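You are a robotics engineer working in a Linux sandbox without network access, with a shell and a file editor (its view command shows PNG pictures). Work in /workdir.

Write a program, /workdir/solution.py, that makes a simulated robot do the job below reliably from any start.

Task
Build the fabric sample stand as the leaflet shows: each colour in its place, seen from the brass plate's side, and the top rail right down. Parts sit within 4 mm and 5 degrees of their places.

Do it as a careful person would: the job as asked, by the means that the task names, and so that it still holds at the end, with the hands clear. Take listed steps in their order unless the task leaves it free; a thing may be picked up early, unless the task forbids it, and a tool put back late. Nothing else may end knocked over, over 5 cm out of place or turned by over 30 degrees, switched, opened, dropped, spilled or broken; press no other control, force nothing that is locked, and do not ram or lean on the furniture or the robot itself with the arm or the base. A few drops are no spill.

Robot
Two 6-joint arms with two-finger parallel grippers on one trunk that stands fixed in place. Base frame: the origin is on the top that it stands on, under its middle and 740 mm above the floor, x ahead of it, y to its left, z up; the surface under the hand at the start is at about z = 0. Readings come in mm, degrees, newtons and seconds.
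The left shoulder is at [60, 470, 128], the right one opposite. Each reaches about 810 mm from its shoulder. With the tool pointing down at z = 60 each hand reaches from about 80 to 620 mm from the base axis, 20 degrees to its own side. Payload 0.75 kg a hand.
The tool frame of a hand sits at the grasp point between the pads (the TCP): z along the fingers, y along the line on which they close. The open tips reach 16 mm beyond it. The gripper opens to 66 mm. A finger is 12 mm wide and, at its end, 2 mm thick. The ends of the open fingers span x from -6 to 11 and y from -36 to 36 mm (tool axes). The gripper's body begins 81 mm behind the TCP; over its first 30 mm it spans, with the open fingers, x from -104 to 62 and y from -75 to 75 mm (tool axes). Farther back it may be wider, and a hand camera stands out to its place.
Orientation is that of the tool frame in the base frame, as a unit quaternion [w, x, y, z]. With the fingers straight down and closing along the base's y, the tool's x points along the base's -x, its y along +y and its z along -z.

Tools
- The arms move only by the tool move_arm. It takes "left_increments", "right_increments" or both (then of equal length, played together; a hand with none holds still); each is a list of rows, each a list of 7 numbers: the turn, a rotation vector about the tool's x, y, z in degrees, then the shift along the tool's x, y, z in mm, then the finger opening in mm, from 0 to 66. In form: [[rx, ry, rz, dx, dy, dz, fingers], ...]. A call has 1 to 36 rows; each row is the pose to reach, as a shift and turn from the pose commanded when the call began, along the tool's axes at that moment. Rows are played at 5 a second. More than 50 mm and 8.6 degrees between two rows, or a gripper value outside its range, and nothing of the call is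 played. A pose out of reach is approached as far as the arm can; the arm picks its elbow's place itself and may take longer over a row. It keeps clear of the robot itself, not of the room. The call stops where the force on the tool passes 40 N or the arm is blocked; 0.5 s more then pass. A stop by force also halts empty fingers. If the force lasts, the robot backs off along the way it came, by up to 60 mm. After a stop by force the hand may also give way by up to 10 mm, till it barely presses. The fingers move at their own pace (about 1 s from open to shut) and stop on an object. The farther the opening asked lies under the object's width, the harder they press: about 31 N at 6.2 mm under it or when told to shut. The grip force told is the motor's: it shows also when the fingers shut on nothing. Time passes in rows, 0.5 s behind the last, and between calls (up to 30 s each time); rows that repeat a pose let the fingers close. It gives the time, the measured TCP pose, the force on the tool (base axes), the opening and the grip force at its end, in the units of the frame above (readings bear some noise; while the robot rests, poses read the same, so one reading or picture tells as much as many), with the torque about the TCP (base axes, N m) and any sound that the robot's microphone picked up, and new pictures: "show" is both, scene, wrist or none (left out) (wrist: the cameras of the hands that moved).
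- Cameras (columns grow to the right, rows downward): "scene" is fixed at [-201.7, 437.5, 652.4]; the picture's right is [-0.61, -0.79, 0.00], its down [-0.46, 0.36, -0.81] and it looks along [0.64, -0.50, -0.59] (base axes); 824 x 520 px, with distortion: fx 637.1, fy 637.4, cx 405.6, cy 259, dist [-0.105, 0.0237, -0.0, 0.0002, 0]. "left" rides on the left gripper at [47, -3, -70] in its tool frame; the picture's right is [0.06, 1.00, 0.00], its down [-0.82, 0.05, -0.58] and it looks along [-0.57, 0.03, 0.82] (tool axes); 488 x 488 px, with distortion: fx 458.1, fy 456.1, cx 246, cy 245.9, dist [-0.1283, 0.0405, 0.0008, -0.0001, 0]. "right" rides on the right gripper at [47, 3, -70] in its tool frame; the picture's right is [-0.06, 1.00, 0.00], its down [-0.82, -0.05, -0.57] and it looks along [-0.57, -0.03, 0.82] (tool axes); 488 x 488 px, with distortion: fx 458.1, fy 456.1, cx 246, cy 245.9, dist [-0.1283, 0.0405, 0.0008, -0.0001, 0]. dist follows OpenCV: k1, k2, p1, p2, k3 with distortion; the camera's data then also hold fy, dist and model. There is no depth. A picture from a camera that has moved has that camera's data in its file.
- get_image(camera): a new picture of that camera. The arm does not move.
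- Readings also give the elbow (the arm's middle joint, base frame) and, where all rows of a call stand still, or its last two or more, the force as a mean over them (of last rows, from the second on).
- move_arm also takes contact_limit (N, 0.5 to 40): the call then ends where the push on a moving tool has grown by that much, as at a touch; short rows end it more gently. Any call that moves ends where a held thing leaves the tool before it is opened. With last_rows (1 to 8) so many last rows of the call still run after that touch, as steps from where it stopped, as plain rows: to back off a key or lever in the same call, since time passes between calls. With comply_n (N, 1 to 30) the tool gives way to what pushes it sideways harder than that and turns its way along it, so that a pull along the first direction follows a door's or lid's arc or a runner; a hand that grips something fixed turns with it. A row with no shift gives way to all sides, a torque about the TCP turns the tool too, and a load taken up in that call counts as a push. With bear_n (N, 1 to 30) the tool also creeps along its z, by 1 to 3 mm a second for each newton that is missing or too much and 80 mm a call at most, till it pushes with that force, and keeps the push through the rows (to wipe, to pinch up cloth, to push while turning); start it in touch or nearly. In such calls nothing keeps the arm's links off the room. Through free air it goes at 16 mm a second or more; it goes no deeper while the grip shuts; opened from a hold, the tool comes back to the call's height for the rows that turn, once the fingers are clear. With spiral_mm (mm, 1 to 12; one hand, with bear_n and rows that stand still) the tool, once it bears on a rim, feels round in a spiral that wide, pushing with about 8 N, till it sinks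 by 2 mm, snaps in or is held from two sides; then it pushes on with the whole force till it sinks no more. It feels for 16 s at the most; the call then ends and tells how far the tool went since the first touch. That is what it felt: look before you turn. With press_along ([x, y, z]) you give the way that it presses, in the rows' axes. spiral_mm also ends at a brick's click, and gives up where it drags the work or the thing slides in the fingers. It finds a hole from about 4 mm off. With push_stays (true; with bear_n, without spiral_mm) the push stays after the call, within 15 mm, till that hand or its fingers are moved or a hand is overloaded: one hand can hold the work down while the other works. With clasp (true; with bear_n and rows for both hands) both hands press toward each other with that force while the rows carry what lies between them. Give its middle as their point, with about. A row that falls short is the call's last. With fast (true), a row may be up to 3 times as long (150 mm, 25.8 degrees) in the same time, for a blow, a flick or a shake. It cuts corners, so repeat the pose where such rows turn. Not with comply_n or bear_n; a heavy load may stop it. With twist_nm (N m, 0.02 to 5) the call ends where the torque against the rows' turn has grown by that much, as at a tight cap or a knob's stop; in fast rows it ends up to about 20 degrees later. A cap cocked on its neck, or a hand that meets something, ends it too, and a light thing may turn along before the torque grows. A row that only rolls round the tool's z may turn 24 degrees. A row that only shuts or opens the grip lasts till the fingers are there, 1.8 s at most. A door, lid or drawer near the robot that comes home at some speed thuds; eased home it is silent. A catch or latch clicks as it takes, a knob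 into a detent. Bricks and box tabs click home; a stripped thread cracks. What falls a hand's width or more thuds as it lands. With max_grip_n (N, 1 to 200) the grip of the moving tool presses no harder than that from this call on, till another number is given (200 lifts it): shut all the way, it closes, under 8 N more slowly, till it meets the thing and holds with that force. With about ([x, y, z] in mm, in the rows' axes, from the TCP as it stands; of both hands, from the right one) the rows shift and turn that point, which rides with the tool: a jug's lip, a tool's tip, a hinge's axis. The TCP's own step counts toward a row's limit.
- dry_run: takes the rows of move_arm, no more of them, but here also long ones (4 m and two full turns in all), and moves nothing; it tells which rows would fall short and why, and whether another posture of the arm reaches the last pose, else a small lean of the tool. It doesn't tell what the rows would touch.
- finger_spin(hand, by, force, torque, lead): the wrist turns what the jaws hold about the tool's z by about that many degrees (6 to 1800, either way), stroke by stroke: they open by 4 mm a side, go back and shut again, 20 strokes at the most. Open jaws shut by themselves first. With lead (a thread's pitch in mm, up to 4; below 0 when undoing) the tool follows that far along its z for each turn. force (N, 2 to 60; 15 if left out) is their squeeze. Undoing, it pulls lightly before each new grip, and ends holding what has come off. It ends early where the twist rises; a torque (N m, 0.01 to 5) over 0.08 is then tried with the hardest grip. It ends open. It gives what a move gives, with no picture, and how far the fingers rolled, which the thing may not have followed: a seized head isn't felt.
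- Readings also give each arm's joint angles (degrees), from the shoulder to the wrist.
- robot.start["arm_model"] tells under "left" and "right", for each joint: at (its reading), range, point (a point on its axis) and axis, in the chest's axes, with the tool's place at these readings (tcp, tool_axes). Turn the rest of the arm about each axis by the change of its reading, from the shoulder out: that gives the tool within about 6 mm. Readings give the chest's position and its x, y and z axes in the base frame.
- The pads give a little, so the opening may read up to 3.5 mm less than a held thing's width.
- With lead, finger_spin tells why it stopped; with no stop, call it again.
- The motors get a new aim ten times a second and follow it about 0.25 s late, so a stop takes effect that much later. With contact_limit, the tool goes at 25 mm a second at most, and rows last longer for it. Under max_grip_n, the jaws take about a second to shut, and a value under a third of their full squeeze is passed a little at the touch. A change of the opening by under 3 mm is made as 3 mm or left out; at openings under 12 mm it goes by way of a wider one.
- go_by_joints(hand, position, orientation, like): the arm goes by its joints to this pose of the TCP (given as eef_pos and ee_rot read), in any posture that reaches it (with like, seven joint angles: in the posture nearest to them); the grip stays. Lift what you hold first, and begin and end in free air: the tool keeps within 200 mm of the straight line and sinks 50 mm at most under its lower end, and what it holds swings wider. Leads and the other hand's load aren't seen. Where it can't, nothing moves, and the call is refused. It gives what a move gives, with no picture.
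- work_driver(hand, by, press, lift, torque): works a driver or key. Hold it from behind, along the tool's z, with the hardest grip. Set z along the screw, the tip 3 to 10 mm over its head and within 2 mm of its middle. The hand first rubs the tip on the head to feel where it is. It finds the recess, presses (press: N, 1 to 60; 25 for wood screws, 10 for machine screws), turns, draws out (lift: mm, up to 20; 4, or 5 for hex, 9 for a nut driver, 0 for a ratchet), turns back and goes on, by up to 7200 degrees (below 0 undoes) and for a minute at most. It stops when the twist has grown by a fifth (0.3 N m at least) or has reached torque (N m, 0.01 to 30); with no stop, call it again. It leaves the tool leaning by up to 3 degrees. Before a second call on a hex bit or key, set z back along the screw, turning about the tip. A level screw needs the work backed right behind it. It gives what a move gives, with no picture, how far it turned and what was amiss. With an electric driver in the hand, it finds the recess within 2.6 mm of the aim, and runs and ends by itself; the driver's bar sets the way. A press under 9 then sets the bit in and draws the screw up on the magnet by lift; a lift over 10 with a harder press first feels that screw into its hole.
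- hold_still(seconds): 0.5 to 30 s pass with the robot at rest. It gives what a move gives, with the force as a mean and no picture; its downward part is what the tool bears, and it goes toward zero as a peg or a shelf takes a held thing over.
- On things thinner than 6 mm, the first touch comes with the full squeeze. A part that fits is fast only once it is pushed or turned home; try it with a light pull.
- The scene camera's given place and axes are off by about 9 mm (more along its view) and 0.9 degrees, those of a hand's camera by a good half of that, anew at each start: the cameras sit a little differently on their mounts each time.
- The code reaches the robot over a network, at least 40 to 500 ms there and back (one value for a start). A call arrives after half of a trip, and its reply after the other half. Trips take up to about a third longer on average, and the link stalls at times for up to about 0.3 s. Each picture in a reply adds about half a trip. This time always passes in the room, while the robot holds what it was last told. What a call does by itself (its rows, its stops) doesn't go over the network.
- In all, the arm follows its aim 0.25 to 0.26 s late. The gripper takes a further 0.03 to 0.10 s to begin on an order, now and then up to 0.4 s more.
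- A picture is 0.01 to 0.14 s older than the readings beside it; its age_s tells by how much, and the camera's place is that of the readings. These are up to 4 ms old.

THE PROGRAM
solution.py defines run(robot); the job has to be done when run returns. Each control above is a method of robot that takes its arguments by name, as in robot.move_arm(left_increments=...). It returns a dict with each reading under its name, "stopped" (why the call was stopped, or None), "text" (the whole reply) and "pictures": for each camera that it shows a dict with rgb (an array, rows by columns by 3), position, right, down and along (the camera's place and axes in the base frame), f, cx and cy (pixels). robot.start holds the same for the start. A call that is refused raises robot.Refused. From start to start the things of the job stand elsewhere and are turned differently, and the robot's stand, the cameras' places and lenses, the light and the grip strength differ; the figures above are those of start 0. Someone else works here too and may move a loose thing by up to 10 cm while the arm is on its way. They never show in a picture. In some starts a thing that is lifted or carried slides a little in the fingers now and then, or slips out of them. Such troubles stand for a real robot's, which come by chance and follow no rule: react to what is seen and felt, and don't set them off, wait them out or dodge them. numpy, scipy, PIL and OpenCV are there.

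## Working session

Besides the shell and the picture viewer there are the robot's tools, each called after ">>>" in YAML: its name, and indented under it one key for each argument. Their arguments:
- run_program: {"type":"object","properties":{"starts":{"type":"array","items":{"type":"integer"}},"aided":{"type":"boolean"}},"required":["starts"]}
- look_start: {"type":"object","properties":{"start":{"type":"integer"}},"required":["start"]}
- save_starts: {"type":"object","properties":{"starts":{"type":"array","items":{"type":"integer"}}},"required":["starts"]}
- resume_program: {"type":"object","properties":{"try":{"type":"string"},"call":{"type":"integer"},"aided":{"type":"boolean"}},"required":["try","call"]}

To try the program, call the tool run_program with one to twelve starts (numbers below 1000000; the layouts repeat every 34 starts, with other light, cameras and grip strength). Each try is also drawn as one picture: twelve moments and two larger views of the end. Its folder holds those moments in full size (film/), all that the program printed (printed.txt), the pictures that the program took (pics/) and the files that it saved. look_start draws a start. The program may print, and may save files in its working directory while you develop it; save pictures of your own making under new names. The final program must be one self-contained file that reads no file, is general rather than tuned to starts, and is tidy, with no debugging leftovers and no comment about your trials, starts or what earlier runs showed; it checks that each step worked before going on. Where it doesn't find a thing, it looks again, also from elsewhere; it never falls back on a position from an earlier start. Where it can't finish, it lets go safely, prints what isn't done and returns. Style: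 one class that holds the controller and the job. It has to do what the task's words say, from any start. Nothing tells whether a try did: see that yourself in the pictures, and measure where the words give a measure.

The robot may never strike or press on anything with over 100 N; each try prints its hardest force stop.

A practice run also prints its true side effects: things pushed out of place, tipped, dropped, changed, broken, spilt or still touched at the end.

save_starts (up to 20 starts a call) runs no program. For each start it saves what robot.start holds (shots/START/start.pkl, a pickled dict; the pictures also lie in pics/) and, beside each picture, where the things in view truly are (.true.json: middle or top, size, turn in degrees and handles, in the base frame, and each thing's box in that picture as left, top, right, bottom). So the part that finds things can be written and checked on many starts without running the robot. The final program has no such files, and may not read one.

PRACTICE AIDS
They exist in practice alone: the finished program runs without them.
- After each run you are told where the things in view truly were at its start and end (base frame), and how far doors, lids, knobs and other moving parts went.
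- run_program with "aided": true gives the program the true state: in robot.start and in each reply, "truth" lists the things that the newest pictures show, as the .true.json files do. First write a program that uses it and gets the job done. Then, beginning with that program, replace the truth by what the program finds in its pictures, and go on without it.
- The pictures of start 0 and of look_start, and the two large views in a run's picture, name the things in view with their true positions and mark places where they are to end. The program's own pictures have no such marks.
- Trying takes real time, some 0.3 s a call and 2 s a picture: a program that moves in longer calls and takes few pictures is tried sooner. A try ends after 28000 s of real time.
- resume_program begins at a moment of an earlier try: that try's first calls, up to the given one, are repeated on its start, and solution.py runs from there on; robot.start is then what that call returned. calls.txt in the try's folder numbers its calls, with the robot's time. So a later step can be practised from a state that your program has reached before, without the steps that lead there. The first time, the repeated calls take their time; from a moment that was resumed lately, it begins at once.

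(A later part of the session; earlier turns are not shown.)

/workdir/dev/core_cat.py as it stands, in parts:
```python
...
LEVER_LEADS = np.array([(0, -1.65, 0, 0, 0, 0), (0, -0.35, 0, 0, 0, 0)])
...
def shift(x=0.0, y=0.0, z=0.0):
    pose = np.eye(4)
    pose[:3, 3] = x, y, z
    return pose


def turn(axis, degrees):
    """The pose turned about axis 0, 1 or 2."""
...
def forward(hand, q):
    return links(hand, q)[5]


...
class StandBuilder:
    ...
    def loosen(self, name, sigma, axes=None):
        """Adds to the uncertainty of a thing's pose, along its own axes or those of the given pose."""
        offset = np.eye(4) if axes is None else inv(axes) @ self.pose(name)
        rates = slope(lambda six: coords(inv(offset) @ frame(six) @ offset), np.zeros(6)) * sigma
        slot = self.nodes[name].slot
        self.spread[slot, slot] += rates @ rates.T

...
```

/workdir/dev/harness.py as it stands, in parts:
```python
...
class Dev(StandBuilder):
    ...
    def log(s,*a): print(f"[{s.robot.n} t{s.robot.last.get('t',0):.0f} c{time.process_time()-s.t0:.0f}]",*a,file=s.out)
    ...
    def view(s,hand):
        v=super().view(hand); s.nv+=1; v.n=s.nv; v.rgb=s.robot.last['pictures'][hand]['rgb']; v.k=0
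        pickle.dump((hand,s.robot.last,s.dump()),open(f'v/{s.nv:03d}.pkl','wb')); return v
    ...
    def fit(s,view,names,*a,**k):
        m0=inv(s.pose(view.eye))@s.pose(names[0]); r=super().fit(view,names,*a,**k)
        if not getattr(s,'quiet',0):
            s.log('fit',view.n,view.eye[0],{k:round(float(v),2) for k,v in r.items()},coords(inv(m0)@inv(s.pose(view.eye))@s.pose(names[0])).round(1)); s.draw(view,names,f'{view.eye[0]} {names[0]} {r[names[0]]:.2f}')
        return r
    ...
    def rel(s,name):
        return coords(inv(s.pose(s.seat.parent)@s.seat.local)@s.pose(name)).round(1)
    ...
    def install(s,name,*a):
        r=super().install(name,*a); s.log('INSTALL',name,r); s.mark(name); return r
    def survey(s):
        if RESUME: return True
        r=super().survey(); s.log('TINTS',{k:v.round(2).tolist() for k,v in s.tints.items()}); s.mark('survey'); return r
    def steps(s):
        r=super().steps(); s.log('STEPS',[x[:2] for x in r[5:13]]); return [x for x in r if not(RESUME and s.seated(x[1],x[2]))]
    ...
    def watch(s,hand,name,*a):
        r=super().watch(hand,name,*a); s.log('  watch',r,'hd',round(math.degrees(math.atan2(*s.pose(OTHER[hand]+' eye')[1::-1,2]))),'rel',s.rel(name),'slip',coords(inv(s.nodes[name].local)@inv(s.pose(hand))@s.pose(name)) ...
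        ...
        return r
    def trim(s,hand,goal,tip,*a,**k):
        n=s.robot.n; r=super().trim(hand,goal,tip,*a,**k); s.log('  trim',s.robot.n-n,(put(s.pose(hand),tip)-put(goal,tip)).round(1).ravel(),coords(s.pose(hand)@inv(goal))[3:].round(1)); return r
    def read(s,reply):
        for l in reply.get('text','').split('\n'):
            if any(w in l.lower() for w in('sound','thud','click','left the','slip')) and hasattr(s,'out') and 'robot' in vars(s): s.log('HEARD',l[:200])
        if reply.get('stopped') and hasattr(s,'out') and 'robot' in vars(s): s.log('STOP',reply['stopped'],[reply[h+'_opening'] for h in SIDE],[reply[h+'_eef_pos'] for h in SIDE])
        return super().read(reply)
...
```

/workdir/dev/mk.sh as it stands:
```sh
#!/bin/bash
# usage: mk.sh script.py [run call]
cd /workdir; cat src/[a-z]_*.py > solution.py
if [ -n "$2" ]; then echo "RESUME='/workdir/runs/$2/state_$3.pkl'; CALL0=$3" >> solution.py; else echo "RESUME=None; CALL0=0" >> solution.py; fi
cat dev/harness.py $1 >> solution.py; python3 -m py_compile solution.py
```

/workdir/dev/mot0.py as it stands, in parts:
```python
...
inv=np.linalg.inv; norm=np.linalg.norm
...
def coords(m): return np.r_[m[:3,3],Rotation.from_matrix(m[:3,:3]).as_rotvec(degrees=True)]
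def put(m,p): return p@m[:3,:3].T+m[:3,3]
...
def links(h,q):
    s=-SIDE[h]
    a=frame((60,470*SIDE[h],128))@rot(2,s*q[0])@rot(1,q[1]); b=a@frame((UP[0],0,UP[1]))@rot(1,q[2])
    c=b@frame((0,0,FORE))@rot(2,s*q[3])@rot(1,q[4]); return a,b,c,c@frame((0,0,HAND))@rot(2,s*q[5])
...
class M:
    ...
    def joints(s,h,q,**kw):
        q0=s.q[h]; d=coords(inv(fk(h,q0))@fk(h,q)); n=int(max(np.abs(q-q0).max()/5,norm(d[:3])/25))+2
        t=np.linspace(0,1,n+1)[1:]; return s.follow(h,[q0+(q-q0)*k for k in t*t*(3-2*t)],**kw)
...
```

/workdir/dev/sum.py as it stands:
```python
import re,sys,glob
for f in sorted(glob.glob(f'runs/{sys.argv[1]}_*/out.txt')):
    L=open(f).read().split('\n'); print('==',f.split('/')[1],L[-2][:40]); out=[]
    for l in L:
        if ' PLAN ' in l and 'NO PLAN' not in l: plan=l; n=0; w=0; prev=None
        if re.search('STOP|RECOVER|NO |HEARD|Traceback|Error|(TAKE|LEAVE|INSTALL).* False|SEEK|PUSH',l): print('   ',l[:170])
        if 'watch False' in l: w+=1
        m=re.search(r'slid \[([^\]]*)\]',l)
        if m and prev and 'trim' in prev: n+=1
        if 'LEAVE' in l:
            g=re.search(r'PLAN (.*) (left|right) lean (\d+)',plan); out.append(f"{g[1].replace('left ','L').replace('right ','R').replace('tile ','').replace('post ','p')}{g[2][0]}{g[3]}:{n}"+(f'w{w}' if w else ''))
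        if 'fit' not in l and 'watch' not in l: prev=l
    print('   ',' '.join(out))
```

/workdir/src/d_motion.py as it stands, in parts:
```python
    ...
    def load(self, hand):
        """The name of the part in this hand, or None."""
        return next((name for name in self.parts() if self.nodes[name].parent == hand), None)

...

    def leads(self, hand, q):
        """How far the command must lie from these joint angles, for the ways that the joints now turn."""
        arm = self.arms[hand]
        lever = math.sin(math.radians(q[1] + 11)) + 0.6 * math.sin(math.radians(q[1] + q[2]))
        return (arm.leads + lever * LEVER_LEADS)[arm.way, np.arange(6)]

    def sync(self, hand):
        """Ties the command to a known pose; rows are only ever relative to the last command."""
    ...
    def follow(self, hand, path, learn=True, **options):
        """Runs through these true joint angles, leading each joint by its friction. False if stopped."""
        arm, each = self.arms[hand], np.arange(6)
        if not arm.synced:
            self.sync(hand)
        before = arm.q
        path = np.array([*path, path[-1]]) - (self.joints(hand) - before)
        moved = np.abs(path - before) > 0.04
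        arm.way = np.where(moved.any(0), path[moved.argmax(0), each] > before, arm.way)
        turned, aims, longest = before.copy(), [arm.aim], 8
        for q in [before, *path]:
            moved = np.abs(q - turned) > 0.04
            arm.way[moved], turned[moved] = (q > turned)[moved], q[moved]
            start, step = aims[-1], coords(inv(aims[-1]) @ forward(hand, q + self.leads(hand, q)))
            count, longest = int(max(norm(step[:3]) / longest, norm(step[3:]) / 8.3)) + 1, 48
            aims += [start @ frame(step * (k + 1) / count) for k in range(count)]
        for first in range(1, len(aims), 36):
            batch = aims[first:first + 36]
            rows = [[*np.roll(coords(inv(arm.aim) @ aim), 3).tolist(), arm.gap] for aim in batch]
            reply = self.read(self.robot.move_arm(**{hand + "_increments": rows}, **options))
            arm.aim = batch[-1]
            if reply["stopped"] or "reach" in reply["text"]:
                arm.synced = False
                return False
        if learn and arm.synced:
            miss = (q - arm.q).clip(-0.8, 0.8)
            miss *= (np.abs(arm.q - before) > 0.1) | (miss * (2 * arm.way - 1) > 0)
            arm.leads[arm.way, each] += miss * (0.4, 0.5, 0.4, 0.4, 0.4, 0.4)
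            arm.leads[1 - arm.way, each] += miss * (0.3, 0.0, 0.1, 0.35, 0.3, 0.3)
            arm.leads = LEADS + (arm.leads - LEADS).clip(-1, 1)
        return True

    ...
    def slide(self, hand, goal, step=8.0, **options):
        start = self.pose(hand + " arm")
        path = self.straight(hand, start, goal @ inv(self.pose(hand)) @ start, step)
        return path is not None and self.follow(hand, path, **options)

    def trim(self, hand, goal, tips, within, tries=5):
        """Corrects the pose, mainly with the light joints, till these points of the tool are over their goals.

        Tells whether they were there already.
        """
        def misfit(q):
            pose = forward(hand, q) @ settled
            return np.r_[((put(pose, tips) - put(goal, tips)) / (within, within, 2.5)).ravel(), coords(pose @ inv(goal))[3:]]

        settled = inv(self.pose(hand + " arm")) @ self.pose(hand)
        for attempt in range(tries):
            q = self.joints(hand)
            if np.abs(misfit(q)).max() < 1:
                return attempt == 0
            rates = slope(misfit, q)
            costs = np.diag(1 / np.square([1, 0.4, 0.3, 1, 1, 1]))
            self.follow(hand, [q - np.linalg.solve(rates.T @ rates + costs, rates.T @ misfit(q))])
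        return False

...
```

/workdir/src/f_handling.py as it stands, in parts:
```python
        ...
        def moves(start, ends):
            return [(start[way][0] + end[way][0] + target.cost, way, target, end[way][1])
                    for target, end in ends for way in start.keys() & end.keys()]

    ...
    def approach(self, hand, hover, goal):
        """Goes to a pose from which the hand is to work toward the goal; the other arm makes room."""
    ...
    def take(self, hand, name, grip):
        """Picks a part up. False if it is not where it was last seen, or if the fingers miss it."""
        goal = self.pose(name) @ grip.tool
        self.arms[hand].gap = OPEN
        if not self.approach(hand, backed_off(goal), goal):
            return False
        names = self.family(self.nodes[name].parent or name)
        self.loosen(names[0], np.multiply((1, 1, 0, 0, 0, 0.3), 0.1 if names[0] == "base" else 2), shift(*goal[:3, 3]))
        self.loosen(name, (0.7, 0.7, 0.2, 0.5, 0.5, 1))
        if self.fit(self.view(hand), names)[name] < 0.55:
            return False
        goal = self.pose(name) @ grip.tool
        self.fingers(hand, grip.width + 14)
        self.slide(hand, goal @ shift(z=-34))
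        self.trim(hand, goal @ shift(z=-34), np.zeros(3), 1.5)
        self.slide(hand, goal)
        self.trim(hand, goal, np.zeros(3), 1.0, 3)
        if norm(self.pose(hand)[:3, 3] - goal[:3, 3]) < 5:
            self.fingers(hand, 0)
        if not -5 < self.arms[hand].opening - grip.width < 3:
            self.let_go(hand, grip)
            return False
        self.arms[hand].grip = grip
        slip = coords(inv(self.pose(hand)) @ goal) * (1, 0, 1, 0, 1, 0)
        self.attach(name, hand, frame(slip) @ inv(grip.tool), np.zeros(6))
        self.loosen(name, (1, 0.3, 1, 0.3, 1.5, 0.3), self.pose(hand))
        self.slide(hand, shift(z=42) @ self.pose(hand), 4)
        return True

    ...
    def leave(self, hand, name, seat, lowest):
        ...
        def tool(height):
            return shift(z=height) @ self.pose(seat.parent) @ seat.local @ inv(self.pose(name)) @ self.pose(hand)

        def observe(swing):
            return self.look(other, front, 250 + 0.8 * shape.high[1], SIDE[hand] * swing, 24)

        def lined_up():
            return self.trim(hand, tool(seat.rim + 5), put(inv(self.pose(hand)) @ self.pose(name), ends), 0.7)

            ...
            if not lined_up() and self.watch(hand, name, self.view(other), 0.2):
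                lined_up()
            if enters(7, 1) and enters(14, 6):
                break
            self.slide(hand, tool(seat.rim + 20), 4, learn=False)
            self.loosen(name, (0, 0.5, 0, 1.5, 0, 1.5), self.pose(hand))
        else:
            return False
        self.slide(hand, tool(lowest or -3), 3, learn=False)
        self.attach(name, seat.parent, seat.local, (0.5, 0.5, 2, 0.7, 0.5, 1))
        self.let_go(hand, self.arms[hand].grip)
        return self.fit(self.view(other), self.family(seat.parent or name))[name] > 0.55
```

```bash
cd /workdir; cat dev/leads.py; cat > dev/t13.py <<'E'
import pickle,sys,numpy as np
np.set_printoptions(suppress=True,linewidth=220,precision=2,formatter={'float':lambda v:f'{v:5.2f}'})
M=pickle.load(open(f'runs/{sys.argv[1]}/moves.pkl','rb'))
M=[m for m in M if m[0]==sys.argv[2]]
prev=None
for i,(h,q0,g,q,l,w,n) in enumerate(M):
    if i>=len(M)-int(sys.argv[3]):
        print(i,f'{n:2d}','drift',q0-prev,'want',g-q0,'miss',q-g,'lead',l[w,np.arange(6)][1:3])
    prev=q
print(q)
E
python3 dev/t13.py 019_start11 left 62
```

```text
exec(open('dev/off.py').read())
def moments(h,q):
    F=links(h,q); r=lambda p,o:(p-o)[:2]@F[0][:2,0]
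    S,E,W,T=F[1][:3,3],F[2][:3,3],F[4][:3,3],F[5][:3,3]; C=W+(T-W)*0.45
    return np.array([r(E,S),r(W,E),r(C,W)])/300
rows=[]
for run in sys.argv[1:]:
    M=pickle.load(open(f'runs/{run}/moves.pkl','rb')); prev={}
    for h,q0,q1,q,leads,way,n in M:
        if h in prev: 
            need=q1+prev[h][way,np.arange(6)]-q; rows.append((h,q,q-q0,way,need,n,run))
        prev[h]=leads
for j in range(6):
  for w in(0,1):
   for h in SIDE:
    R=[r for r in rows if r[0]==h and r[3][j]==w and r[2][j]*(2*w-1)>0.25]
    X=np.array([np.r_[1,moments(r[0],r[1])] for r in R]); y=np.array([r[4][j] for r in R])
    if j not in(1,2,4): X=X[:,:1]
    if j==2: X=X[:,[0,2,3]]
    if j==4: X=X[:,[0,3]]
    c=np.linalg.lstsq(X,y,rcond=None)[0]; print(j,w,h[0],len(R),'mean',y.mean().round(2),'sd',y.std().round(2),'coef',c,'res',(y-X@c).std().round(2))
if 1:
  for j,w in((1,0),(2,0),(2,1)):
    R=[r for r in rows if r[0]=='right' and r[3][j]==w and r[2][j]*(2*w-1)>0.1]
    print(j,w,' '.join(f"({moments(r[0],r[1])@(1,.6,.6) if j==1 else moments(r[0],r[1])@(0,1,1):.2f} {r[4][j]:.1f} d{r[2][j]:.1f})" for r in sorted(R,key=lambda r:moments(r[0],r[1])@((1,.6,.6) if j==1 else (0,1,1)))))
99  5 drift [ 0.00  0.00  0.00  0.00  0.00  0.00] want [ 0.01  0.55  1.14  0.53 -0.70 -1.12] miss [ 0.00 -0.41  0.21  0.49 -0.50 -0.27] lead [ 0.00 -0.33]
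100  6 drift [ 0.00  0.00  0.00  0.00  0.00  0.00] want [-0.00  0.91  1.04  0.67 -0.86 -1.32] miss [-0.10 -0.19  0.01  0.63 -0.26 -0.36] lead [ 0.00 -0.33]
101  8 drift [-0.05  0.20 -0.06 -0.00  0.11 -0.05] want [-2.22 -8.05  5.33 -0.45  3.49  0.06] miss [ 0.04 -0.32  0.15  0.43 -0.26 -0.37] lead [-0.53 -0.39]
102 20 drift [-0.01 -0.04  0.07  0.03 -0.04  0.06] want [-39.43 -10.25  8.44 -8.42 19.29 -8.54] miss [ 0.02 -0.31 -0.20  0.08  0.05  0.03] lead [ 0.16 -0.31]
103  4 drift [-0.05  0.07  0.14  0.02 -0.02 -0.22] want [ 0.69  1.78  2.22  0.63 -3.48 -1.36] miss [-0.06 -0.31  0.20 -0.27 -0.53 -0.04] lead [ 0.31 -0.39]
104  5 drift [ 0.00  0.00  0.00  0.00  0.00  0.00] want [ 1.99  3.79 -0.24  0.84 -3.38 -0.24] miss [-0.07  0.07  0.07 -0.16  0.21  0.27] lead [ 0.28 -0.65]
105  1 drift [ 0.00  0.00  0.00  0.00  0.00  0.00] want [ 0.09 -0.07 -0.05  0.09 -0.23 -0.12] miss [-0.07 -0.17  0.09  0.24  0.02  0.01] lead [-0.45 -0.69]
106 11 drift [ 0.01 -0.08 -0.01  0.02  0.01 -0.35] want [-0.00 -1.59 -5.64 -2.15  6.15  4.36] miss [ 0.07  0.17  0.24  0.36  0.19 -0.15] lead [-0.53 -0.78]
107 22 drift [ 0.00  0.00  0.00  0.00  0.00  0.00] want [37.25  6.02 -11.51 -8.33 -3.51 20.31] miss [ 0.16  0.16  0.10 -0.34 -0.02  0.35] lead [ 0.20 -0.82]
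108  4 drift [ 0.10  0.19 -0.31 -0.07 -0.10  0.10] want [-0.30  0.33  3.12  1.71 -2.43 -2.83] miss [ 0.13  0.30 -0.55 -0.17  0.10  0.41] lead [ 0.05 -0.22]
109  1 drift [ 0.00  0.00  0.00  0.00  0.00  0.00] want [-0.09 -0.03  0.02 -0.07  0.32 -0.05] miss [-0.08  0.25  0.09  0.03  0.51 -0.38] lead [-0.08 -0.25]
110  1 drift [ 0.00  0.00  0.00  0.00  0.00  0.00] want [-0.00 -0.21 -0.09  0.19 -0.44  0.05] miss [-0.03  0.14 -0.13 -0.06 -0.07  0.11] lead [-0.60 -0.72]
111  1 drift [ 0.00  0.00  0.00  0.00  0.00  0.00] want [ 0.04 -0.09  0.00  0.01  0.17  0.03] miss [-0.04 -0.15 -0.04 -0.01  0.23 -0.05] lead [-0.52 -0.72]
112  1 drift [ 0.00  0.00  0.00  0.00  0.00  0.00] want [ 0.05  0.11  0.03 -0.01 -0.20  0.02] miss [-0.06 -0.08 -0.16 -0.06 -0.10 -0.00] lead [-0.04 -0.66]
113  1 drift [ 0.00  0.00  0.00  0.00  0.00  0.00] want [ 0.09  0.13  0.07 -0.01  0.17  0.08] miss [-0.05 -0.09  0.31  0.19 -0.07  0.11] lead [ 0.00 -0.35]
114  1 drift [ 0.08  0.15 -0.12 -0.12  0.17  0.08] want [-0.11 -0.09 -0.05 -0.05 -0.33 -0.19] miss [ 0.02  0.07 -0.03 -0.04  0.06 -0.31] lead [-0.56 -0.69]
115  4 drift [-0.02 -0.03 -0.02  0.00 -0.02 -0.03] want [-0.03  0.03  2.29  0.80 -2.33 -0.97] miss [-0.09 -0.49 -0.27  0.14 -0.07  0.08] lead [-0.56 -0.35]
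116  5 drift [ 0.00  0.00  0.00  0.00  0.00  0.00] want [ 0.09 -0.07 -3.96 -1.35  4.46  2.22] miss [-0.02 -0.27  0.40  0.08 -0.23 -0.09] lead [-0.56 -0.69]
117  4 drift [ 0.04 -0.05 -0.56 -0.10  0.39  0.18] want [-0.11  0.41  3.04  0.99 -3.04 -1.53] miss [ 0.00  0.09 -0.51 -0.15  0.26 -0.09] lead [-0.04 -0.14]
118  1 drift [ 0.00  0.00  0.00  0.00  0.00  0.00] want [ 0.01  0.11  0.06  0.04  0.16  0.15] miss [-0.02 -0.08  0.37  0.04 -0.28  0.08] lead [-0.00 -0.29]
119  1 drift [-0.04  0.10  0.29  0.07 -0.07 -0.03] want [ 0.05 -0.25 -0.10  0.02 -0.16 -0.18] miss [ 0.03  0.15  0.09  0.02 -0.09  0.32] lead [-0.64 -0.71]
120  1 drift [ 0.00  0.00  0.00  0.00  0.00  0.00] want [-0.00 -0.18 -0.06 -0.09  0.05 -0.22] miss [ 0.04  0.07 -0.06 -0.04  0.07  0.08] lead [-0.67 -0.69]
121  4 drift [-0.00 -0.06 -0.01  0.04 -0.01 -0.00] want [-0.05  0.51  1.39  0.57 -1.51 -1.34] miss [-0.07 -0.29 -0.57  0.10  0.13  0.29] lead [-0.00 -0.29]
122  6 drift [ 0.00  0.00  0.00  0.00  0.00  0.00] want [ 0.07 -0.28 -3.65 -1.34  4.25  2.04] miss [ 0.05 -0.24  0.48  0.04 -0.15 -0.35] lead [-0.67 -0.69]
123  4 drift [ 0.07 -0.05 -0.38 -0.12  0.07  0.00] want [-0.38 -0.20  4.19  2.49 -4.22 -2.48] miss [ 0.01 -0.24 -0.33 -0.10 -0.04 -0.28] lead [-0.55 -0.16]
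124  1 drift [ 0.00  0.00  0.00  0.00  0.00  0.00] want [ 0.02  0.29  0.12 -0.00  0.27  0.23] miss [-0.02 -0.04  0.15  0.14 -0.08 -0.01] lead [ 0.02 -0.22]
125  1 drift [-0.00  0.15  0.03  0.00  0.01  0.02] want [-0.09 -0.08 -0.03 -0.02 -0.18  0.08] miss [ 0.01  0.01  0.19  0.08 -0.04  0.23] lead [-0.56 -0.30]
126  1 drift [ 0.00  0.00  0.00  0.00  0.00  0.00] want [ 0.01 -0.09 -0.04 -0.10 -0.14 -0.09] miss [-0.05 -0.15  0.13  0.10 -0.18 -0.14] lead [-0.48 -0.30]
127  1 drift [-0.00 -0.03  0.03 -0.00 -0.00 -0.00] want [ 0.07  0.07  0.03 -0.07  0.04  0.05] miss [-0.02 -0.09  0.38 -0.08 -0.19 -0.08] lead [ 0.06 -0.45]
128  1 drift [ 0.00  0.00  0.00  0.00  0.00  0.00] want [ 0.07 -0.06 -0.04  0.08 -0.14  0.03] miss [ 0.01  0.05  0.11 -0.10 -0.03  0.16] lead [-0.51 -0.45]
129  1 drift [ 0.00  0.00  0.00  0.00  0.00  0.00] want [ 0.02 -0.09 -0.04  0.03 -0.07 -0.04] miss [-0.02  0.02 -0.01 -0.02 -0.00  0.09] lead [-0.52 -0.73]
130  4 drift [ 0.00  0.00  0.00  0.00  0.00  0.00] want [ 0.02  0.54  1.27  0.53 -1.45 -1.05] miss [ 0.05 -0.30 -0.46 -0.08 -0.04  0.33] lead [ 0.06 -0.45]
131  6 drift [ 0.00  0.00  0.00  0.00  0.00  0.00] want [-0.05 -0.38 -3.60 -1.32  4.30  2.17] miss [ 0.00 -0.10  0.17  0.15  0.30 -0.25] lead [-0.52 -0.73]
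132  4 drift [-0.00 -0.03 -0.32 -0.08  0.08  0.00] want [-0.22 -0.20  4.13  2.20 -4.60 -2.30] miss [ 0.09 -0.10 -0.23  0.00  0.14 -0.01] lead [-0.47 -0.36]
133  1 drift [ 0.00  0.00  0.00  0.00  0.00  0.00] want [-0.08  0.15  0.05 -0.07  0.03  0.05] miss [-0.02  0.10  0.29  0.06 -0.27 -0.18] lead [ 0.01 -0.47]
134  1 drift [-0.08  0.15 -0.19 -0.00  0.09 -0.03] want [ 0.02 -0.21 -0.04  0.08  0.21  0.01] miss [-0.09 -0.12  0.09  0.15  0.16 -0.22] lead [-0.41 -0.77]
135  1 drift [ 0.00  0.00  0.00  0.00  0.00  0.00] want [ 0.04  0.04 -0.00 -0.00 -0.17  0.01] miss [-0.07 -0.02 -0.14  0.13  0.16  0.19] lead [-0.41 -0.72]
136  5 drift [ 0.02 -0.04 -0.02 -0.05 -0.03  0.01] want [ 0.07  0.54  1.67  0.56 -1.78 -1.38] miss [ 0.03 -0.19 -0.62  0.09 -0.03  0.26] lead [ 0.01 -0.47]
137  6 drift [ 0.00  0.00  0.00  0.00  0.00  0.00] want [-0.03 -0.56 -3.33 -1.65  4.20  2.42] miss [ 0.11 -0.06  0.61 -0.18 -0.36  0.11] lead [-0.41 -0.72]
138  3 drift [ 0.08 -0.05 -0.36 -0.13  0.09  0.01] want [-0.38 -0.24  3.90  2.90 -4.05 -2.77] miss [ 0.16 -0.01 -0.19 -0.31 -0.19 -0.07] lead [-0.41 -0.39]
139  1 drift [ 0.00  0.00  0.00  0.00  0.00  0.00] want [-0.08  0.05  0.05  0.09  0.29  0.18] miss [-0.05 -0.08  0.16  0.35 -0.03 -0.27] lead [ 0.05 -0.46]
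140  1 drift [ 0.00  0.00  0.00  0.00  0.00  0.00] want [-0.06  0.03  0.01 -0.03 -0.05  0.04] miss [-0.04  0.09 -0.09  0.02  0.35  0.18] lead [ 0.01 -0.42]
141  1 drift [ 0.00  0.00  0.00  0.00  0.00  0.00] want [ 0.02 -0.02 -0.03 -0.03 -0.25 -0.08] miss [-0.02  0.05  0.02  0.04 -0.07 -0.02] lead [ 0.01 -0.42]
142  4 drift [-0.07  0.07  0.18  0.15 -0.31 -0.18] want [ 0.18  0.24  1.38  0.17 -1.50 -0.82] miss [-0.14 -0.23 -0.45  0.46 -0.07  0.09] lead [ 0.01 -0.42]
143  6 drift [ 0.00  0.00  0.00  0.00  0.00  0.00] want [ 0.14 -0.64 -3.34 -2.18  4.16  2.76] miss [ 0.06 -0.06  0.83  0.19 -0.31 -0.47] lead [-0.41 -0.70]
144  3 drift [ 0.05 -0.01 -0.38 -0.12  0.04  0.04] want [-0.44  0.07  3.05  2.85 -3.31 -3.25] miss [ 0.13 -0.12 -0.01 -0.43 -0.28  0.21] lead [ 0.07 -0.42]
145  1 drift [ 0.00  0.00  0.00  0.00  0.00  0.00] want [ 0.00  0.06  0.03  0.10  0.18  0.05] miss [-0.03 -0.05  0.17  0.14  0.01 -0.16] lead [ 0.09 -0.48]
146  1 drift [-0.07  0.13  0.10  0.08  0.09  0.00] want [-0.01 -0.12 -0.06  0.11 -0.22 -0.03] miss [-0.03  0.13 -0.06 -0.12  0.21  0.22] lead [-0.47 -0.69]
147  1 drift [ 0.00  0.00  0.00  0.00  0.00  0.00] want [ 0.04 -0.09 -0.04  0.05 -0.13 -0.08] miss [-0.20  0.06 -0.04  0.29  0.15 -0.39] lead [-0.50 -0.69]
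148  1 drift [ 0.00  0.00  0.00  0.00  0.00  0.00] want [ 0.10 -0.02 -0.00 -0.00 -0.01  0.06] miss [ 0.08 -0.04  0.05 -0.02 -0.10  0.29] lead [-0.50 -0.71]
149  1 drift [ 0.00  0.00  0.00  0.00  0.00  0.00] want [-0.03 -0.00 -0.00 -0.12  0.00 -0.08] miss [ 0.01 -0.05 -0.03  0.11 -0.20 -0.08] lead [-0.50 -0.71]
150  1 drift [ 0.00  0.00  0.00  0.00  0.00  0.00] want [-0.01  0.04  0.03 -0.11  0.21  0.02] miss [ 0.03 -0.01 -0.12 -0.26  0.21 -0.18] lead [ 0.10 -0.71]
151  5 drift [ 0.01  0.01  0.00  0.00 -0.01  0.00] want [-0.00  0.50  1.58  0.98 -1.86 -1.04] miss [-0.00 -0.17 -0.66  0.19  0.26 -0.15] lead [ 0.10 -0.48]
152  6 drift [ 0.00  0.00  0.00  0.00  0.00  0.00] want [ 0.01 -0.76 -3.04 -2.10  3.72  3.19] miss [ 0.04 -0.10  0.52 -0.05 -0.22  0.20] lead [-0.50 -0.71]
153  4 drift [ 0.11 -0.09 -0.34 -0.13  0.09 -0.00] want [-0.70  0.69  2.59  4.14 -2.26 -5.24] miss [-0.04 -0.00 -0.26  0.09 -0.14  0.04] lead [ 0.10 -0.38]
154  1 drift [ 0.00  0.00  0.00  0.00  0.00  0.00] want [ 0.02  0.09  0.06 -0.13  0.33  0.05] miss [-0.04 -0.07  0.02 -0.13  0.10  0.02] lead [ 0.14 -0.38]
155  1 drift [ 0.00  0.00  0.00  0.00  0.00  0.00] want [ 0.07  0.05  0.00  0.06 -0.14  0.00] miss [-0.06 -0.03  0.01  0.31 -0.06 -0.08] lead [ 0.15 -0.38]
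156  1 drift [ 0.00  0.00  0.00  0.00  0.00  0.00] want [-0.00  0.04  0.02 -0.13  0.07 -0.03] miss [ 0.01  0.03  0.13  0.01 -0.06  0.13] lead [ 0.15 -0.43]
157  1 drift [ 0.08  0.12  0.24 -0.00 -0.09 -0.01] want [-0.16 -0.26 -0.09 -0.04 -0.23 -0.08] miss [ 0.07  0.00  0.07 -0.14 -0.05 -0.11] lead [-0.50 -0.73]
158  4 drift [-0.00 -0.04  0.01 -0.01 -0.04 -0.01] want [ 0.15  0.33  1.67  0.67 -1.99 -0.83] miss [-0.03 -0.05 -0.83  0.82 -0.20  0.25] lead [ 0.15 -0.44]
159  5 drift [ 0.00  0.00  0.00  0.00  0.00  0.00] want [ 0.02 -0.95 -2.78 -2.91  4.06  3.03] miss [ 0.08  0.23  0.09  0.18  0.08  0.13] lead [-0.50 -0.73]
160 29 drift [ 0.00  0.00  0.00  0.00  0.00  0.00] want [-27.37 -59.91 37.32 -33.51 42.20 57.62] miss [-0.18  0.19 -0.23  0.35 -0.08 -0.22] lead [-0.60 -0.35]
[26.22 -33.06 108.52 -0.76 94.49  5.99]
```

```bash
cd /workdir; cp -r src dev/src_v2; python3 - <<'E'
import re
p='src/d_motion.py'; s=open(p).read()
s=s.replace('''        """How far the command must lie from these joint angles, for the ways that the joints now turn."""
        arm = self.arms[hand]
        lever = math.sin(math.radians(q[1] + 11)) + 0.6 * math.sin(math.radians(q[1] + q[2]))
        return (arm.leads + lever * LEVER_LEADS)[arm.way, np.arange(6)]
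''','''        """How far the command must lie from these joint angles, for the ways that the joints now turn."""
        arm = self.arms[hand]
        lever = math.sin(math.radians(q[1] + 11)) + 0.6 * math.sin(math.radians(q[1] + q[2]))
        leads = arm.leads + lever * LEVER_LEADS
        return np.where(resting, leads.mean(0), leads[arm.way, np.arange(6)])
''').replace('def leads(self, hand, q):','def leads(self, hand, q, resting=False):')
s=s.replace('''        moved = np.abs(path - before) > 0.04
        arm.way = np.where(moved.any(0), path[moved.argmax(0), each] > before, arm.way)
''','''        moved = np.abs(path - before) > 0.04
        resting = ~moved.any(0)
        arm.way = np.where(resting, arm.way, path[moved.argmax(0), each] > before)
''').replace("forward(hand, q + self.leads(hand, q)))","forward(hand, q + self.leads(hand, q, resting)))")
s=s.replace('''            miss = (q - arm.q).clip(-0.8, 0.8)
''','''            miss = (q - arm.q).clip(-0.8, 0.8) * ~resting
''')
s=s.replace('''    def trim(self, hand, goal, tips, within, tries=5):
        """Corrects the pose, mainly with the light joints, till these points of the tool are over their goals.

        Tells whether they were there already.
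        """
        def misfit(q):
            pose = forward(hand, q) @ settled
            return np.r_[((put(pose, tips) - put(goal, tips)) / (within, within, 2.5)).ravel(), coords(pose @ inv(goal))[3:]]

        settled = inv(self.pose(hand + " arm")) @ self.pose(hand)
''','''    def arc(self, hand, points):
        """How far these points move for each degree by which the shoulder alone lowers the arm."""
        shoulder = links(hand, self.joints(hand))[1]
        return np.cross(np.radians(shoulder[:3, 1]), points - shoulder[:3, 3])

    def dip(self, hand, point, drop):
        """Lowers a point that the hand carries by the shoulder alone, so that no lag can lead it astray."""
        change = np.eye(6)[1] * drop / -self.arc(hand, point)[2]
        shares = np.linspace(0, 1, int(abs(drop) / 2) + 2)[1:]
        return self.follow(hand, self.joints(hand) + np.outer(shares, change), learn=False)

    def trim(self, hand, goal, tips, within, above=0.0, tries=6):
        """Corrects the pose till a dip from this far above would bring these points of the tool to their goals.

        Tells whether it was right already.
        """
        def misfit(q):
            pose = forward(hand, q + np.eye(6)[1] * above / -arcs[:, 2].mean()) @ settled
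            misses = put(pose, tips) - put(goal, tips)
            misses[:, :2] -= misses[:, 2:] * arcs[:, :2] / arcs[:, 2:]
            return np.r_[(misses / (within, within, 2.5)).ravel(), coords(pose @ inv(goal))[3:]]

        settled, arcs = inv(self.pose(hand + " arm")) @ self.pose(hand), self.arc(hand, put(goal, tips))
''')
open(p,'w').write(s)
p='src/f_handling.py'; s=open(p).read()
s=s.replace("np.zeros(3), 1.5)","np.zeros((1, 3)), 1.5)").replace("np.zeros(3), 1.0, 3)","np.zeros((1, 3)), 1.0, tries=3)")
a=s.index("        def lined_up():"); b=s.index("        self.slide(hand, tool(lowest or -3)")
s=s[:a]+'''        def lined_up(aside):
            tips = put(inv(self.pose(hand)) @ self.pose(name), ends)
            return self.trim(hand, shift(*aside) @ tool(seat.rim - 1), tips, 0.6, above=6)

        def height():
            return self.pose(hand)[2, 3] - tool(0)[2, 3]

        def enters(depth, least):
            self.dip(hand, self.pose(name)[:3, 3], height() - max(seat.rim - depth, -4))
            return height() < max(seat.rim - least, 3)

        if not self.approach(hand, tool(seat.rim + 25), tool(lowest)):
            return False
        for first, second, *aside in ((10, 58, 0, 0), (58, 10, 0, 0), (15, 50, 1.2, 0), (50, 0, -1.2, 0), (25, 65, 0, 1.2), (58, 10, 0, -1.2), (10, 58, 0, 0)):
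            self.loosen(hand + " posture", (1.5, 1.5, 1.5, 0.3, 0.3, 0.3))
            if not self.watch(hand, name, observe(first), 6):
                continue
            self.fit(self.view(hand), [name], 0.6)
            self.slide(hand, tool(seat.rim + 6), 5)
            lined_up(aside)
            if not self.watch(hand, name, self.view(other), 0.5):
                continue
            self.watch(hand, name, observe(second), 0)
            if not lined_up(aside) and self.watch(hand, name, self.view(other), 0.2):
                lined_up(aside)
            if enters(7, 1) and enters(14, 6):
                break
            self.slide(hand, tool(seat.rim + 20), 4, learn=False)
            self.loosen(name, (0, 0.5, 0, 1.5, 0, 1.5), self.pose(hand))
        else:
            return False
'''+s[b:]
open(p,'w').write(s)
p='dev/harness.py'; s=open(p).read()
s=s.replace("    def trim(s,hand,goal,tip","""    def dip(s,hand,*a,**k):
        q=s.joints(hand); r=super().dip(hand,*a,**k); s.log('  slid',s.rel(s.held),'dip',round(a[1],1),s.joints(hand)-q,s.robot.last[hand+'_ft_force']); return r
    def trim(s,hand,goal,tip""")
open(p,'w').write(s)
E
cat > dev/s6.py <<'E'
def script(b):
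    b.survey()
    for _,name,seat,stops in b.steps():
        if 'post' in name and not b.install(name,seat,stops): break
E
dev/mk.sh dev/s6.py 019_start11 83; ls runs | tail -20; grep -n spiral dev/s*.py dev/mot0.py | head
```

```text
016_start0
016_start21
016_start22
017_start0
018_start1
018_start2
018_start4
018_start5
018_start6
018_start7
018_start8
018_start9
019_start10
019_start11
019_start12
019_start13
019_start14
019_start4
019_start5
019_start7
```

>>> resume_program:
  try: "019_start11"
  call: 83
  aided: true

```text
start 11: the program ran to its end; ended at 533 s after 138 calls; force stops 0; side effects: none; picture: runs/020_start11/film.png
truly, at the start (base frame, mm): grooved post middle [501.0, 315.0, 81.0], turned -70.0 degrees; grooved post middle [518.0, 270.0, 81.0], turned -70.0 degrees; grooved post middle [534.0, 225.0, 81.0], turned -70.0 degrees; grooved post middle [551.0, 180.0, 81.0], turned -70.0 degrees; grooved post middle [568.0, 135.0, 81.0], turned -70.0 degrees; fabric tile middle [311.0, -348.0, 34.0], turned -66.0 degrees; fabric tile middle [266.0, 221.0, 34.0], turned -119.0 degrees; fabric tile middle [182.0, 267.0, 34.0], turned -119.0 degrees; fabric tile middle [399.0, -309.0, 34.0], turned -66.0 degrees; fabric tile middle [308.0, 198.0, 34.0], turned -119.0 degrees; fabric tile middle [355.0, -328.0, 34.0], turned -66.0 degrees; fabric tile middle [267.0, -367.0, 34.0], turned -66.0 degrees; fabric tile middle [224.0, 244.0, 34.0], turned -119.0 degrees; top rail middle [483.0, -236.0, 10.0], turned -91.0 degrees; tile holder middle [333.0, -338.0, 10.0], turned -66.0 degrees; model vase middle [313.0, 522.0, 19.0], turned -90.0 degrees
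truly, at the end (base frame, mm): grooved post middle [335.0, -186.0, 85.0], turned -90.0 degrees; grooved post middle [335.0, -118.0, 85.0], turned -90.0 degrees; grooved post middle [335.0, -50.0, 85.0], turned -90.0 degrees; grooved post middle [335.0, 18.0, 85.0], turned -91.0 degrees; grooved post middle [335.0, 86.0, 85.0], turned -90.0 degrees; fabric tile middle [266.0, 221.0, 34.0], turned -119.0 degrees; fabric tile middle [182.0, 267.0, 34.0], turned -119.0 degrees; fabric tile middle [308.0, 198.0, 34.0], turned -119.0 degrees; fabric tile middle [355.0, -328.0, 34.0], turned -66.0 degrees; fabric tile middle [267.0, -367.0, 34.0], turned -66.0 degrees; fabric tile middle [224.0, 244.0, 34.0], turned -119.0 degrees; top rail middle [483.0, -236.0, 10.0], turned -91.0 degrees; sample stand base middle [335.0, -50.0, 17.0], turned -90.0 degrees; tile holder middle [245.0, 232.0, 10.0], turned -119.0 degrees; post holder middle [534.0, 225.0, 14.0], turned -70.0 degrees; tile holder middle [333.0, -338.0, 10.0], turned -66.0 degrees
```

```bash
cd /workdir; python3 dev/sum.py 020; grep -v " fit " runs/020_start11/out.txt | cut -c1-200 | head -120
```

```text
== 020_start11 [221 t533 c19] MARK post 0
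    p3l45:1 p2l35:2 p1l35:1 p0l45:1
[83 t235 c0] STEPS [('the yellow tile', 'right tile 1'), ('the teal tile', 'left tile 2'), ('the red tile', 'left tile 0'), ('the black tile', 'right tile 3'), ('the blue tile', 'left tile 3'), ('the 
[83 t235 c1] PLAN post 3 left lean 45 [0.  0.7] to [ 340. -122.   11.    0.    0.   -1.] fall 0.0
[87 t248 c1]   trim 0 [0.9 1.3 0.5] [ 0.3 -0.2  0. ]
[88 t250 c1]   trim 0 [-0.4  0.5 -1.7] [0.2 0.4 0.1]
[90 t254 c1] TAKE post 3 True 20.9 [-0.  -0.7  1.3 -0.2 -0.   0. ]
[95 t276 c3]   watch True hd 10 rel [ 1.7 -1.1 47.8 -0.2 -0.2  1. ] slip [ 0.9  0.   1.9 -0.3 -0.4  0.8] est [ 341.6 -123.1  131.9] [-0.1 -0.2  0.1] true ([335.0, -119.0, 132.0], -90.0, 0)
[97 t279 c3]   slid [-0.2 -1.5 29.2 -0.2  0.2 -0. ] [3.4, -5.1, 4.9] 20.9
[103 t287 c3]   trim 6 [-0.  -0.5  5.9  0.  -0.5  5.9] [-0.1 -0.1 -0.1]
[104 t288 c4]   watch True hd 10 rel [ 0.3 -0.4 27.3  0.  -0.2  0.1] slip [ 0.7  0.9 -0.2 -0.1 -0.2  0.9] est [ 340.3 -122.7  111.4] [ 0.1 -0.1 -0.8] true ([334.0, -119.0, 112.0], -91.0, 0)
[106 t296 c4]   watch True hd 58 rel [ 0.1 -1.7 31.9 -0.4 -0.4 -0.1] slip [ 0.6  1.  -0.2 -0.1 -0.1  0.7] est [ 339.5 -123.4  116.1] [-0.3 -0.3 -1. ] true ([334.0, -119.0, 116.0], -91.0, 1)
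[109 t301 c4]   trim 3 [ 0.6 -0.3  5.5  0.6 -0.3  5.5] [ 0.  -0.3  0. ]
[110 t302 c4]   watch True hd 58 rel [ 0.5 -0.5 26.7  0.1 -0.2 -0.1] slip [ 0.5  1.  -0.2 -0.1 -0.1  0.6] est [ 340.  -122.7  110.9] [ 0.2 -0.2 -1. ] true ([335.0, -119.0, 111.0], -91.0, 0)
[110 t302 c4]   trim 0 [ 0.5 -0.5  5.7  0.5 -0.5  5.7] [ 0.1 -0.2 -0.1]
[111 t305 c4]   slid [ 0.8  0.4 17.   0.7  0.1 -0.3] dip 11.7 [-0.06  0.99 -0.21  0.08  0.07 -0.29] [-2.9, 2.5, 2.4]
[112 t307 c4]   slid [ 0.5  1.1 11.4  1.1  0.3 -0.3] dip 8.9 [-0.02  0.51 -0.03  0.02  0.01 -0.05] [1.6, -2.5, 5.2]
[113 t309 c4]   slid [ 0.5 -2.1  0.7 -0.5 -0.  -0.1] [14.6, -21.4, 1.5] 20.9
[116 t315 c5] LEAVE post 3 True [ 0.2 -0.2  0.6 -0.   0.   0.1] est [ 340.1 -122.3   84.8] [ 0.1  0.  -0.9] true ([335.0, -118.0, 85.0], -90.0, 0)
[116 t315 c5] INSTALL post 3 True
[116 t315 c5] MARK post 3
[116 t315 c6] PLAN post 2 left lean 35 [0.  0.8] to [341. -54.  11.   0.   0.  -1.] fall 0.0
[121 t328 c6]   trim 1 [ 0.2 -0.3  0.1] [ 0.1  0.2 -0.2]
[122 t330 c6]   trim 0 [0.8 0.2 0.6] [-0.2  0.1 -0. ]
[124 t335 c6] TAKE post 2 True 20.9 [ 0.   1.5  1.5  0.1 -0.   0. ]
[127 t350 c7]   watch True hd 16 rel [ 3.  -2.1 50.4 -0.6 -0.3  1.1] slip [ 0.2 -0.5  2.3 -0.4 -0.1  0.6] est [343.5 -55.7 134.6] [-0.5 -0.3  0.2] true ([337.0, -51.0, 134.0], -90.0, 1)
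[129 t353 c8]   slid [ 0.6  1.6 26.4 -0.1 -0.2  0.2] [3.1, -4.5, 6.7] 20.9
[133 t358 c8]   trim 4 [ 0.6 -0.2  5.7  0.6 -0.2  5.7] [-0.2 -0.5 -0. ]
[134 t359 c8]   watch True hd 16 rel [ 0.5 -0.3 26.5 -0.2 -0.5  0.1] slip [ 0.5  0.8 -0.2 -0.3 -0.1  0.5] est [340.8 -54.2 110.7] [-0.2 -0.5 -0.8] true ([334.0, -50.0, 111.0], -91.0, 0)
[136 t366 c8]   watch True hd 58 rel [ 0.2 -1.2 28.  -0.4 -0.6 -0.1] slip [ 0.5  0.8 -0.3 -0.3 -0.1  0.4] est [340.3 -54.9 112.2] [-0.3 -0.6 -1. ] true ([334.0, -51.0, 112.0], -91.0, 1)
[136 t366 c8]   trim 0 [ 0.2 -1.2  7.   0.2 -1.2  6.9] [-0.4 -0.6 -0.1]
[137 t369 c8]   slid [ 0.1 -0.6 21.4  0.  -0.4 -0.2] dip 13.0 [-0.02  0.58  0.15  0.09 -0.19 -0.3 ] [-4.7, 9.1, 5.8]
[138 t372 c8]   slid [-0.8  0.7 44.3 -0.   0.1  0.1] [-2.5, 1.9, -7.6] 20.9
[140 t374 c9]   watch True hd 58 rel [-0.5  0.4 45.7 -0.1  0.1  0. ] slip [ 0.4  0.8 -0.5 -0.3 -0.1  0.3] est [340.5 -53.7 129.9] [-0.   0.1 -0.9] true ([335.0, -49.0, 130.0], -91.0, 0)
[142 t378 c9]   slid [ 1.1 -1.8 29.4 -0.5 -0.2  0.1] [2.0, -2.5, 6.5] 20.9
[146 t383 c9]   trim 4 [ 0.1 -0.8  5.6  0.  -0.8  5.6] [-0.1 -0.3  0.1]
[147 t384 c9]   watch True hd 58 rel [ 0.1 -0.7 26.9 -0.  -0.4  0.1] slip [ 0.7  1.4  0.2  0.  -0.2  0.3] est [340.4 -54.9 111.1] [ 0.1 -0.4 -0.9] true ([334.0, -50.0, 111.0], -91.0, 0)
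[149 t392 c10]   watch True hd 24 rel [-1.6 -2.4 28.2 -0.5 -0.  -0. ] slip [ 0.7  1.   0.3 -0.1 -0.2  0.2] est [339.1 -56.  112.4] [-0.4 -0.  -1. ] true ([333.0, -51.0, 112.0], -91.0, 1)
[154 t399 c10]   trim 5 [-0.  -0.6  5.7 -0.  -0.6  5.6] [-0.4 -0.   0.1]
[155 t399 c10]   watch True hd 24 rel [-0.  -0.5 27.  -0.4 -0.   0.1] slip [ 0.7  1.   0.4 -0.2 -0.2  0.1] est [340.7 -54.3 111.2] [-0.3 -0.  -0.9] true ([335.0, -50.0, 111.0], -90.0, 0)
[155 t399 c10]   trim 0 [-0.  -0.6  6.1 -0.  -0.6  5.9] [-0.4 -0.   0.1]
[156 t402 c10]   slid [ 0.2  0.3 16.7  0.3  0.4  0.1] dip 12.0 [-0.05  1.09 -0.12  0.   -0.08 -0.08] [-2.6, 4.2, 1.6]
[157 t404 c10]   slid [-0.5  1.2  9.2  1.   1.   0.1] dip 8.7 [-0.05  0.88 -0.26  0.07  0.21  0.05] [-5.9, 8.7, -0.3]
[158 t407 c10]   slid [ 0.2 -0.7  0.8 -0.3 -0.1 -0.1] [13.0, -17.2, 1.8] 20.9
[161 t412 c11] LEAVE post 2 True [ 0.3 -0.8  0.7  0.   0.  -0.1] est [341.1 -55.1  84.9] [ 0.1  0.  -1. ] true ([335.0, -50.0, 85.0], -90.0, 0)
[161 t412 c11] INSTALL post 2 True
[161 t412 c11] MARK post 2
[161 t412 c12] PLAN post 1 left lean 35 [0.  0.8] to [342.  14.  11.   0.   0.  -1.] fall 0.0
[165 t422 c12]   trim 0 [ 0.9 -0.3  1. ] [-0.1 -0.   0.3]
[166 t424 c12]   trim 0 [-0.9  0.2 -2. ] [ 0.1  0.2 -0.1]
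[168 t429 c12] TAKE post 1 True 20.9 [ 0.  -0.2  1.6 -0.1 -0.   0. ]
[171 t439 c14]   watch True hd 33 rel [ 0.1 -1.2 47.8 -0.6 -0.3  0.3] slip [ 0.7 -1.7  1.9 -0.6 -0.3  0.4] est [341.7  13.3 132.1] [-0.5 -0.3 -0.6] true ([336.0, 18.0, 131.0], -90.0, 1)
[173 t442 c14]   slid [-0.1 -0.7 27.   0.1  0.1  0.1] [-1.7, 0.3, 3.2] 20.9
[174 t444 c14]   trim 1 [ 0.8 -0.3  5.4  0.8 -0.3  5.5] [ 0.1 -0.2 -0.1]
[175 t445 c15]   watch True hd 33 rel [ 0.6 -0.8 26.4  0.  -0.2  0. ] slip [ 1.1 -0.4  0.3 -0.6 -0.4  0.4] est [342.3  12.9 110.7] [ 0.1 -0.2 -0.9] true ([337.0, 18.0, 110.0], -90.0, 0)
[177 t450 c15]   watch True hd 58 rel [ 1.5 -0.5 26.5 -0.1 -0.1  0. ] slip [ 1.  -0.5  0.2 -0.7 -0.4  0.4] est [343.3  13.3 110.8] [ 0.  -0.1 -0.9] true ([337.0, 18.0, 110.0], -90.0, 0)
[180 t454 c15]   trim 3 [ 0.8 -0.2  6.   0.8 -0.2  5.9] [-0.2 -0.   0. ]
[181 t455 c15]   watch True hd 58 rel [ 1.   0.2 26.9 -0.1 -0.1  0. ] slip [ 1.  -0.3  0.2 -0.6 -0.4  0.4] est [342.8  14.  111.2] [ 0.  -0.  -0.9] true ([336.0, 19.0, 111.0], -90.0, 0)
[185 t460 c15]   trim 4 [ 0.1 -1.1  5.6  0.1 -1.1  5.5] [-0.3 -0.2 -0.3]
[186 t463 c15]   slid [-0.8 -0.9 16.4  0.3  0.5 -0.1] dip 11.6 [ 0.01  1.13  0.04  0.18 -0.27  0.02] [-2.2, 0.8, 3.2]
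[187 t465 c15]   slid [-0.6 -0.5  9.7  0.7  0.8 -0.1] dip 8.3 [-0.05  0.73  0.05  0.13 -0.25 -0.27] [-4.7, 4.5, 1.7]
[188 t467 c15]   slid [-0.6 -1.3  1.  -0.3 -0.1 -0.2] [11.7, -12.5, 0.9] 20.9
[191 t472 c16] LEAVE post 1 True [ 0.2 -0.2  0.4  0.1 -0.1 -0.1] est [341.9  13.5  84.7] [ 0.2 -0.1 -1.1] true ([335.0, 18.0, 85.0], -91.0, 0)
[191 t472 c16] INSTALL post 1 True
[191 t472 c16] MARK post 1
[191 t472 c16] PLAN post 0 left lean 45 [0.  0.7] to [343.  82.  11.   0.   0.  -1.] fall 0.0
[195 t482 c17]   trim 0 [-0.8 -0.4  1.7] [0.2 0.3 0.1]
[196 t484 c17]   trim 0 [-0.7  0.3 -0. ] [-0.1  0.1  0. ]
[198 t489 c17] TAKE post 0 True 20.9 [ 0.   1.2 -0.8  0.3  0.  -0. ]
[201 t500 c18]   watch True hd 34 rel [-1.6 -1.8 48.1 -0.6 -0.1  0.5] slip [ 0.  -2.3  1.9 -0.6 -0.   0.3] est [341.4  80.8 132.5] [-0.6 -0.  -0.5] true ([335.0, 85.0, 132.0], -90.0, 1)
[203 t504 c18]   slid [ 0.6  0.5 29.2  0.1 -0.1 -0.1] [1.1, -1.1, 5.8] 20.9
[208 t510 c18]   trim 5 [ 0.8 -0.6  5.8  0.9 -0.6  5.8] [ 0.1 -0.2 -0.3]
[209 t511 c19]   watch True hd 34 rel [ 0.3 -0.8 26.8  0.  -0.1 -0.2] slip [ 0.2 -1.3  0.  -0.7  0.   0.4] est [343.2  80.9 111.1] [ 0.1 -0.1 -1.1] true ([337.0, 86.0, 110.0], -91.0, 0)
[211 t516 c19]   watch True hd 58 rel [-0.6 -0.2 26.1  0.1  0.1 -0.2] slip [ 0.2 -1.2  0.  -0.7  0.   0.4] est [342.5  81.3 110.5] [ 0.2  0.1 -1.2] true ([335.0, 86.0, 110.0], -91.0, 0)
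[214 t520 c19]   trim 3 [ 0.6 -0.9  6.7  0.6 -0.9  6.7] [ 0.1 -0.2 -0. ]
[215 t520 c19]   watch True hd 58 rel [ 0.8 -1.1 27.9  0.2 -0.2  0.1] slip [ 0.2 -1.2 -0.  -0.6 -0.   0.5] est [343.6  80.4 112.2] [ 0.2 -0.2 -0.9] true ([337.0, 85.0, 111.0], -91.0, 0)
[215 t520 c19]   trim 0 [ 0.8 -1.1  6.8  0.8 -1.1  6.9] [ 0.1 -0.2  0.1]
[216 t523 c19]   slid [-1.3 -0.3 16.3  1.   1.   0.1] dip 12.8 [ 0.02  1.53 -0.15  0.08  0.09  0.09] [-7.6, 5.5, 0.9]
[217 t525 c19]   slid [-1.2  0.1  9.7  1.4  1.5  0.2] dip 8.3 [-0.03  0.88 -0.05  0.09 -0.17 -0.09] [-5.6, 5.3, -0.5]
[218 t527 c19]   slid [-0.4 -1.4  1.4 -0.1  0.2  0.2] [9.3, -7.8, 0.7] 20.9
[221 t533 c19] LEAVE post 0 True [-0.1 -0.   0.6  0.  -0.2  0.4] est [342.7  81.7  85. ] [ 0.1 -0.2 -0.6] true ([335.0, 86.0, 85.0], -90.0, 0)
[221 t533 c19] INSTALL post 0 True
[221 t533 c19] MARK post 0
```

```bash
cd /workdir; sed -i 's/if enters(7, 1) and enters(14, 6):/if (enters(7, 1) or enters(11, 2)) and enters(14, 6):/' src/f_handling.py; dev/mk.sh dev/s6.py 019_start7 141
```

```text
(no output)
```

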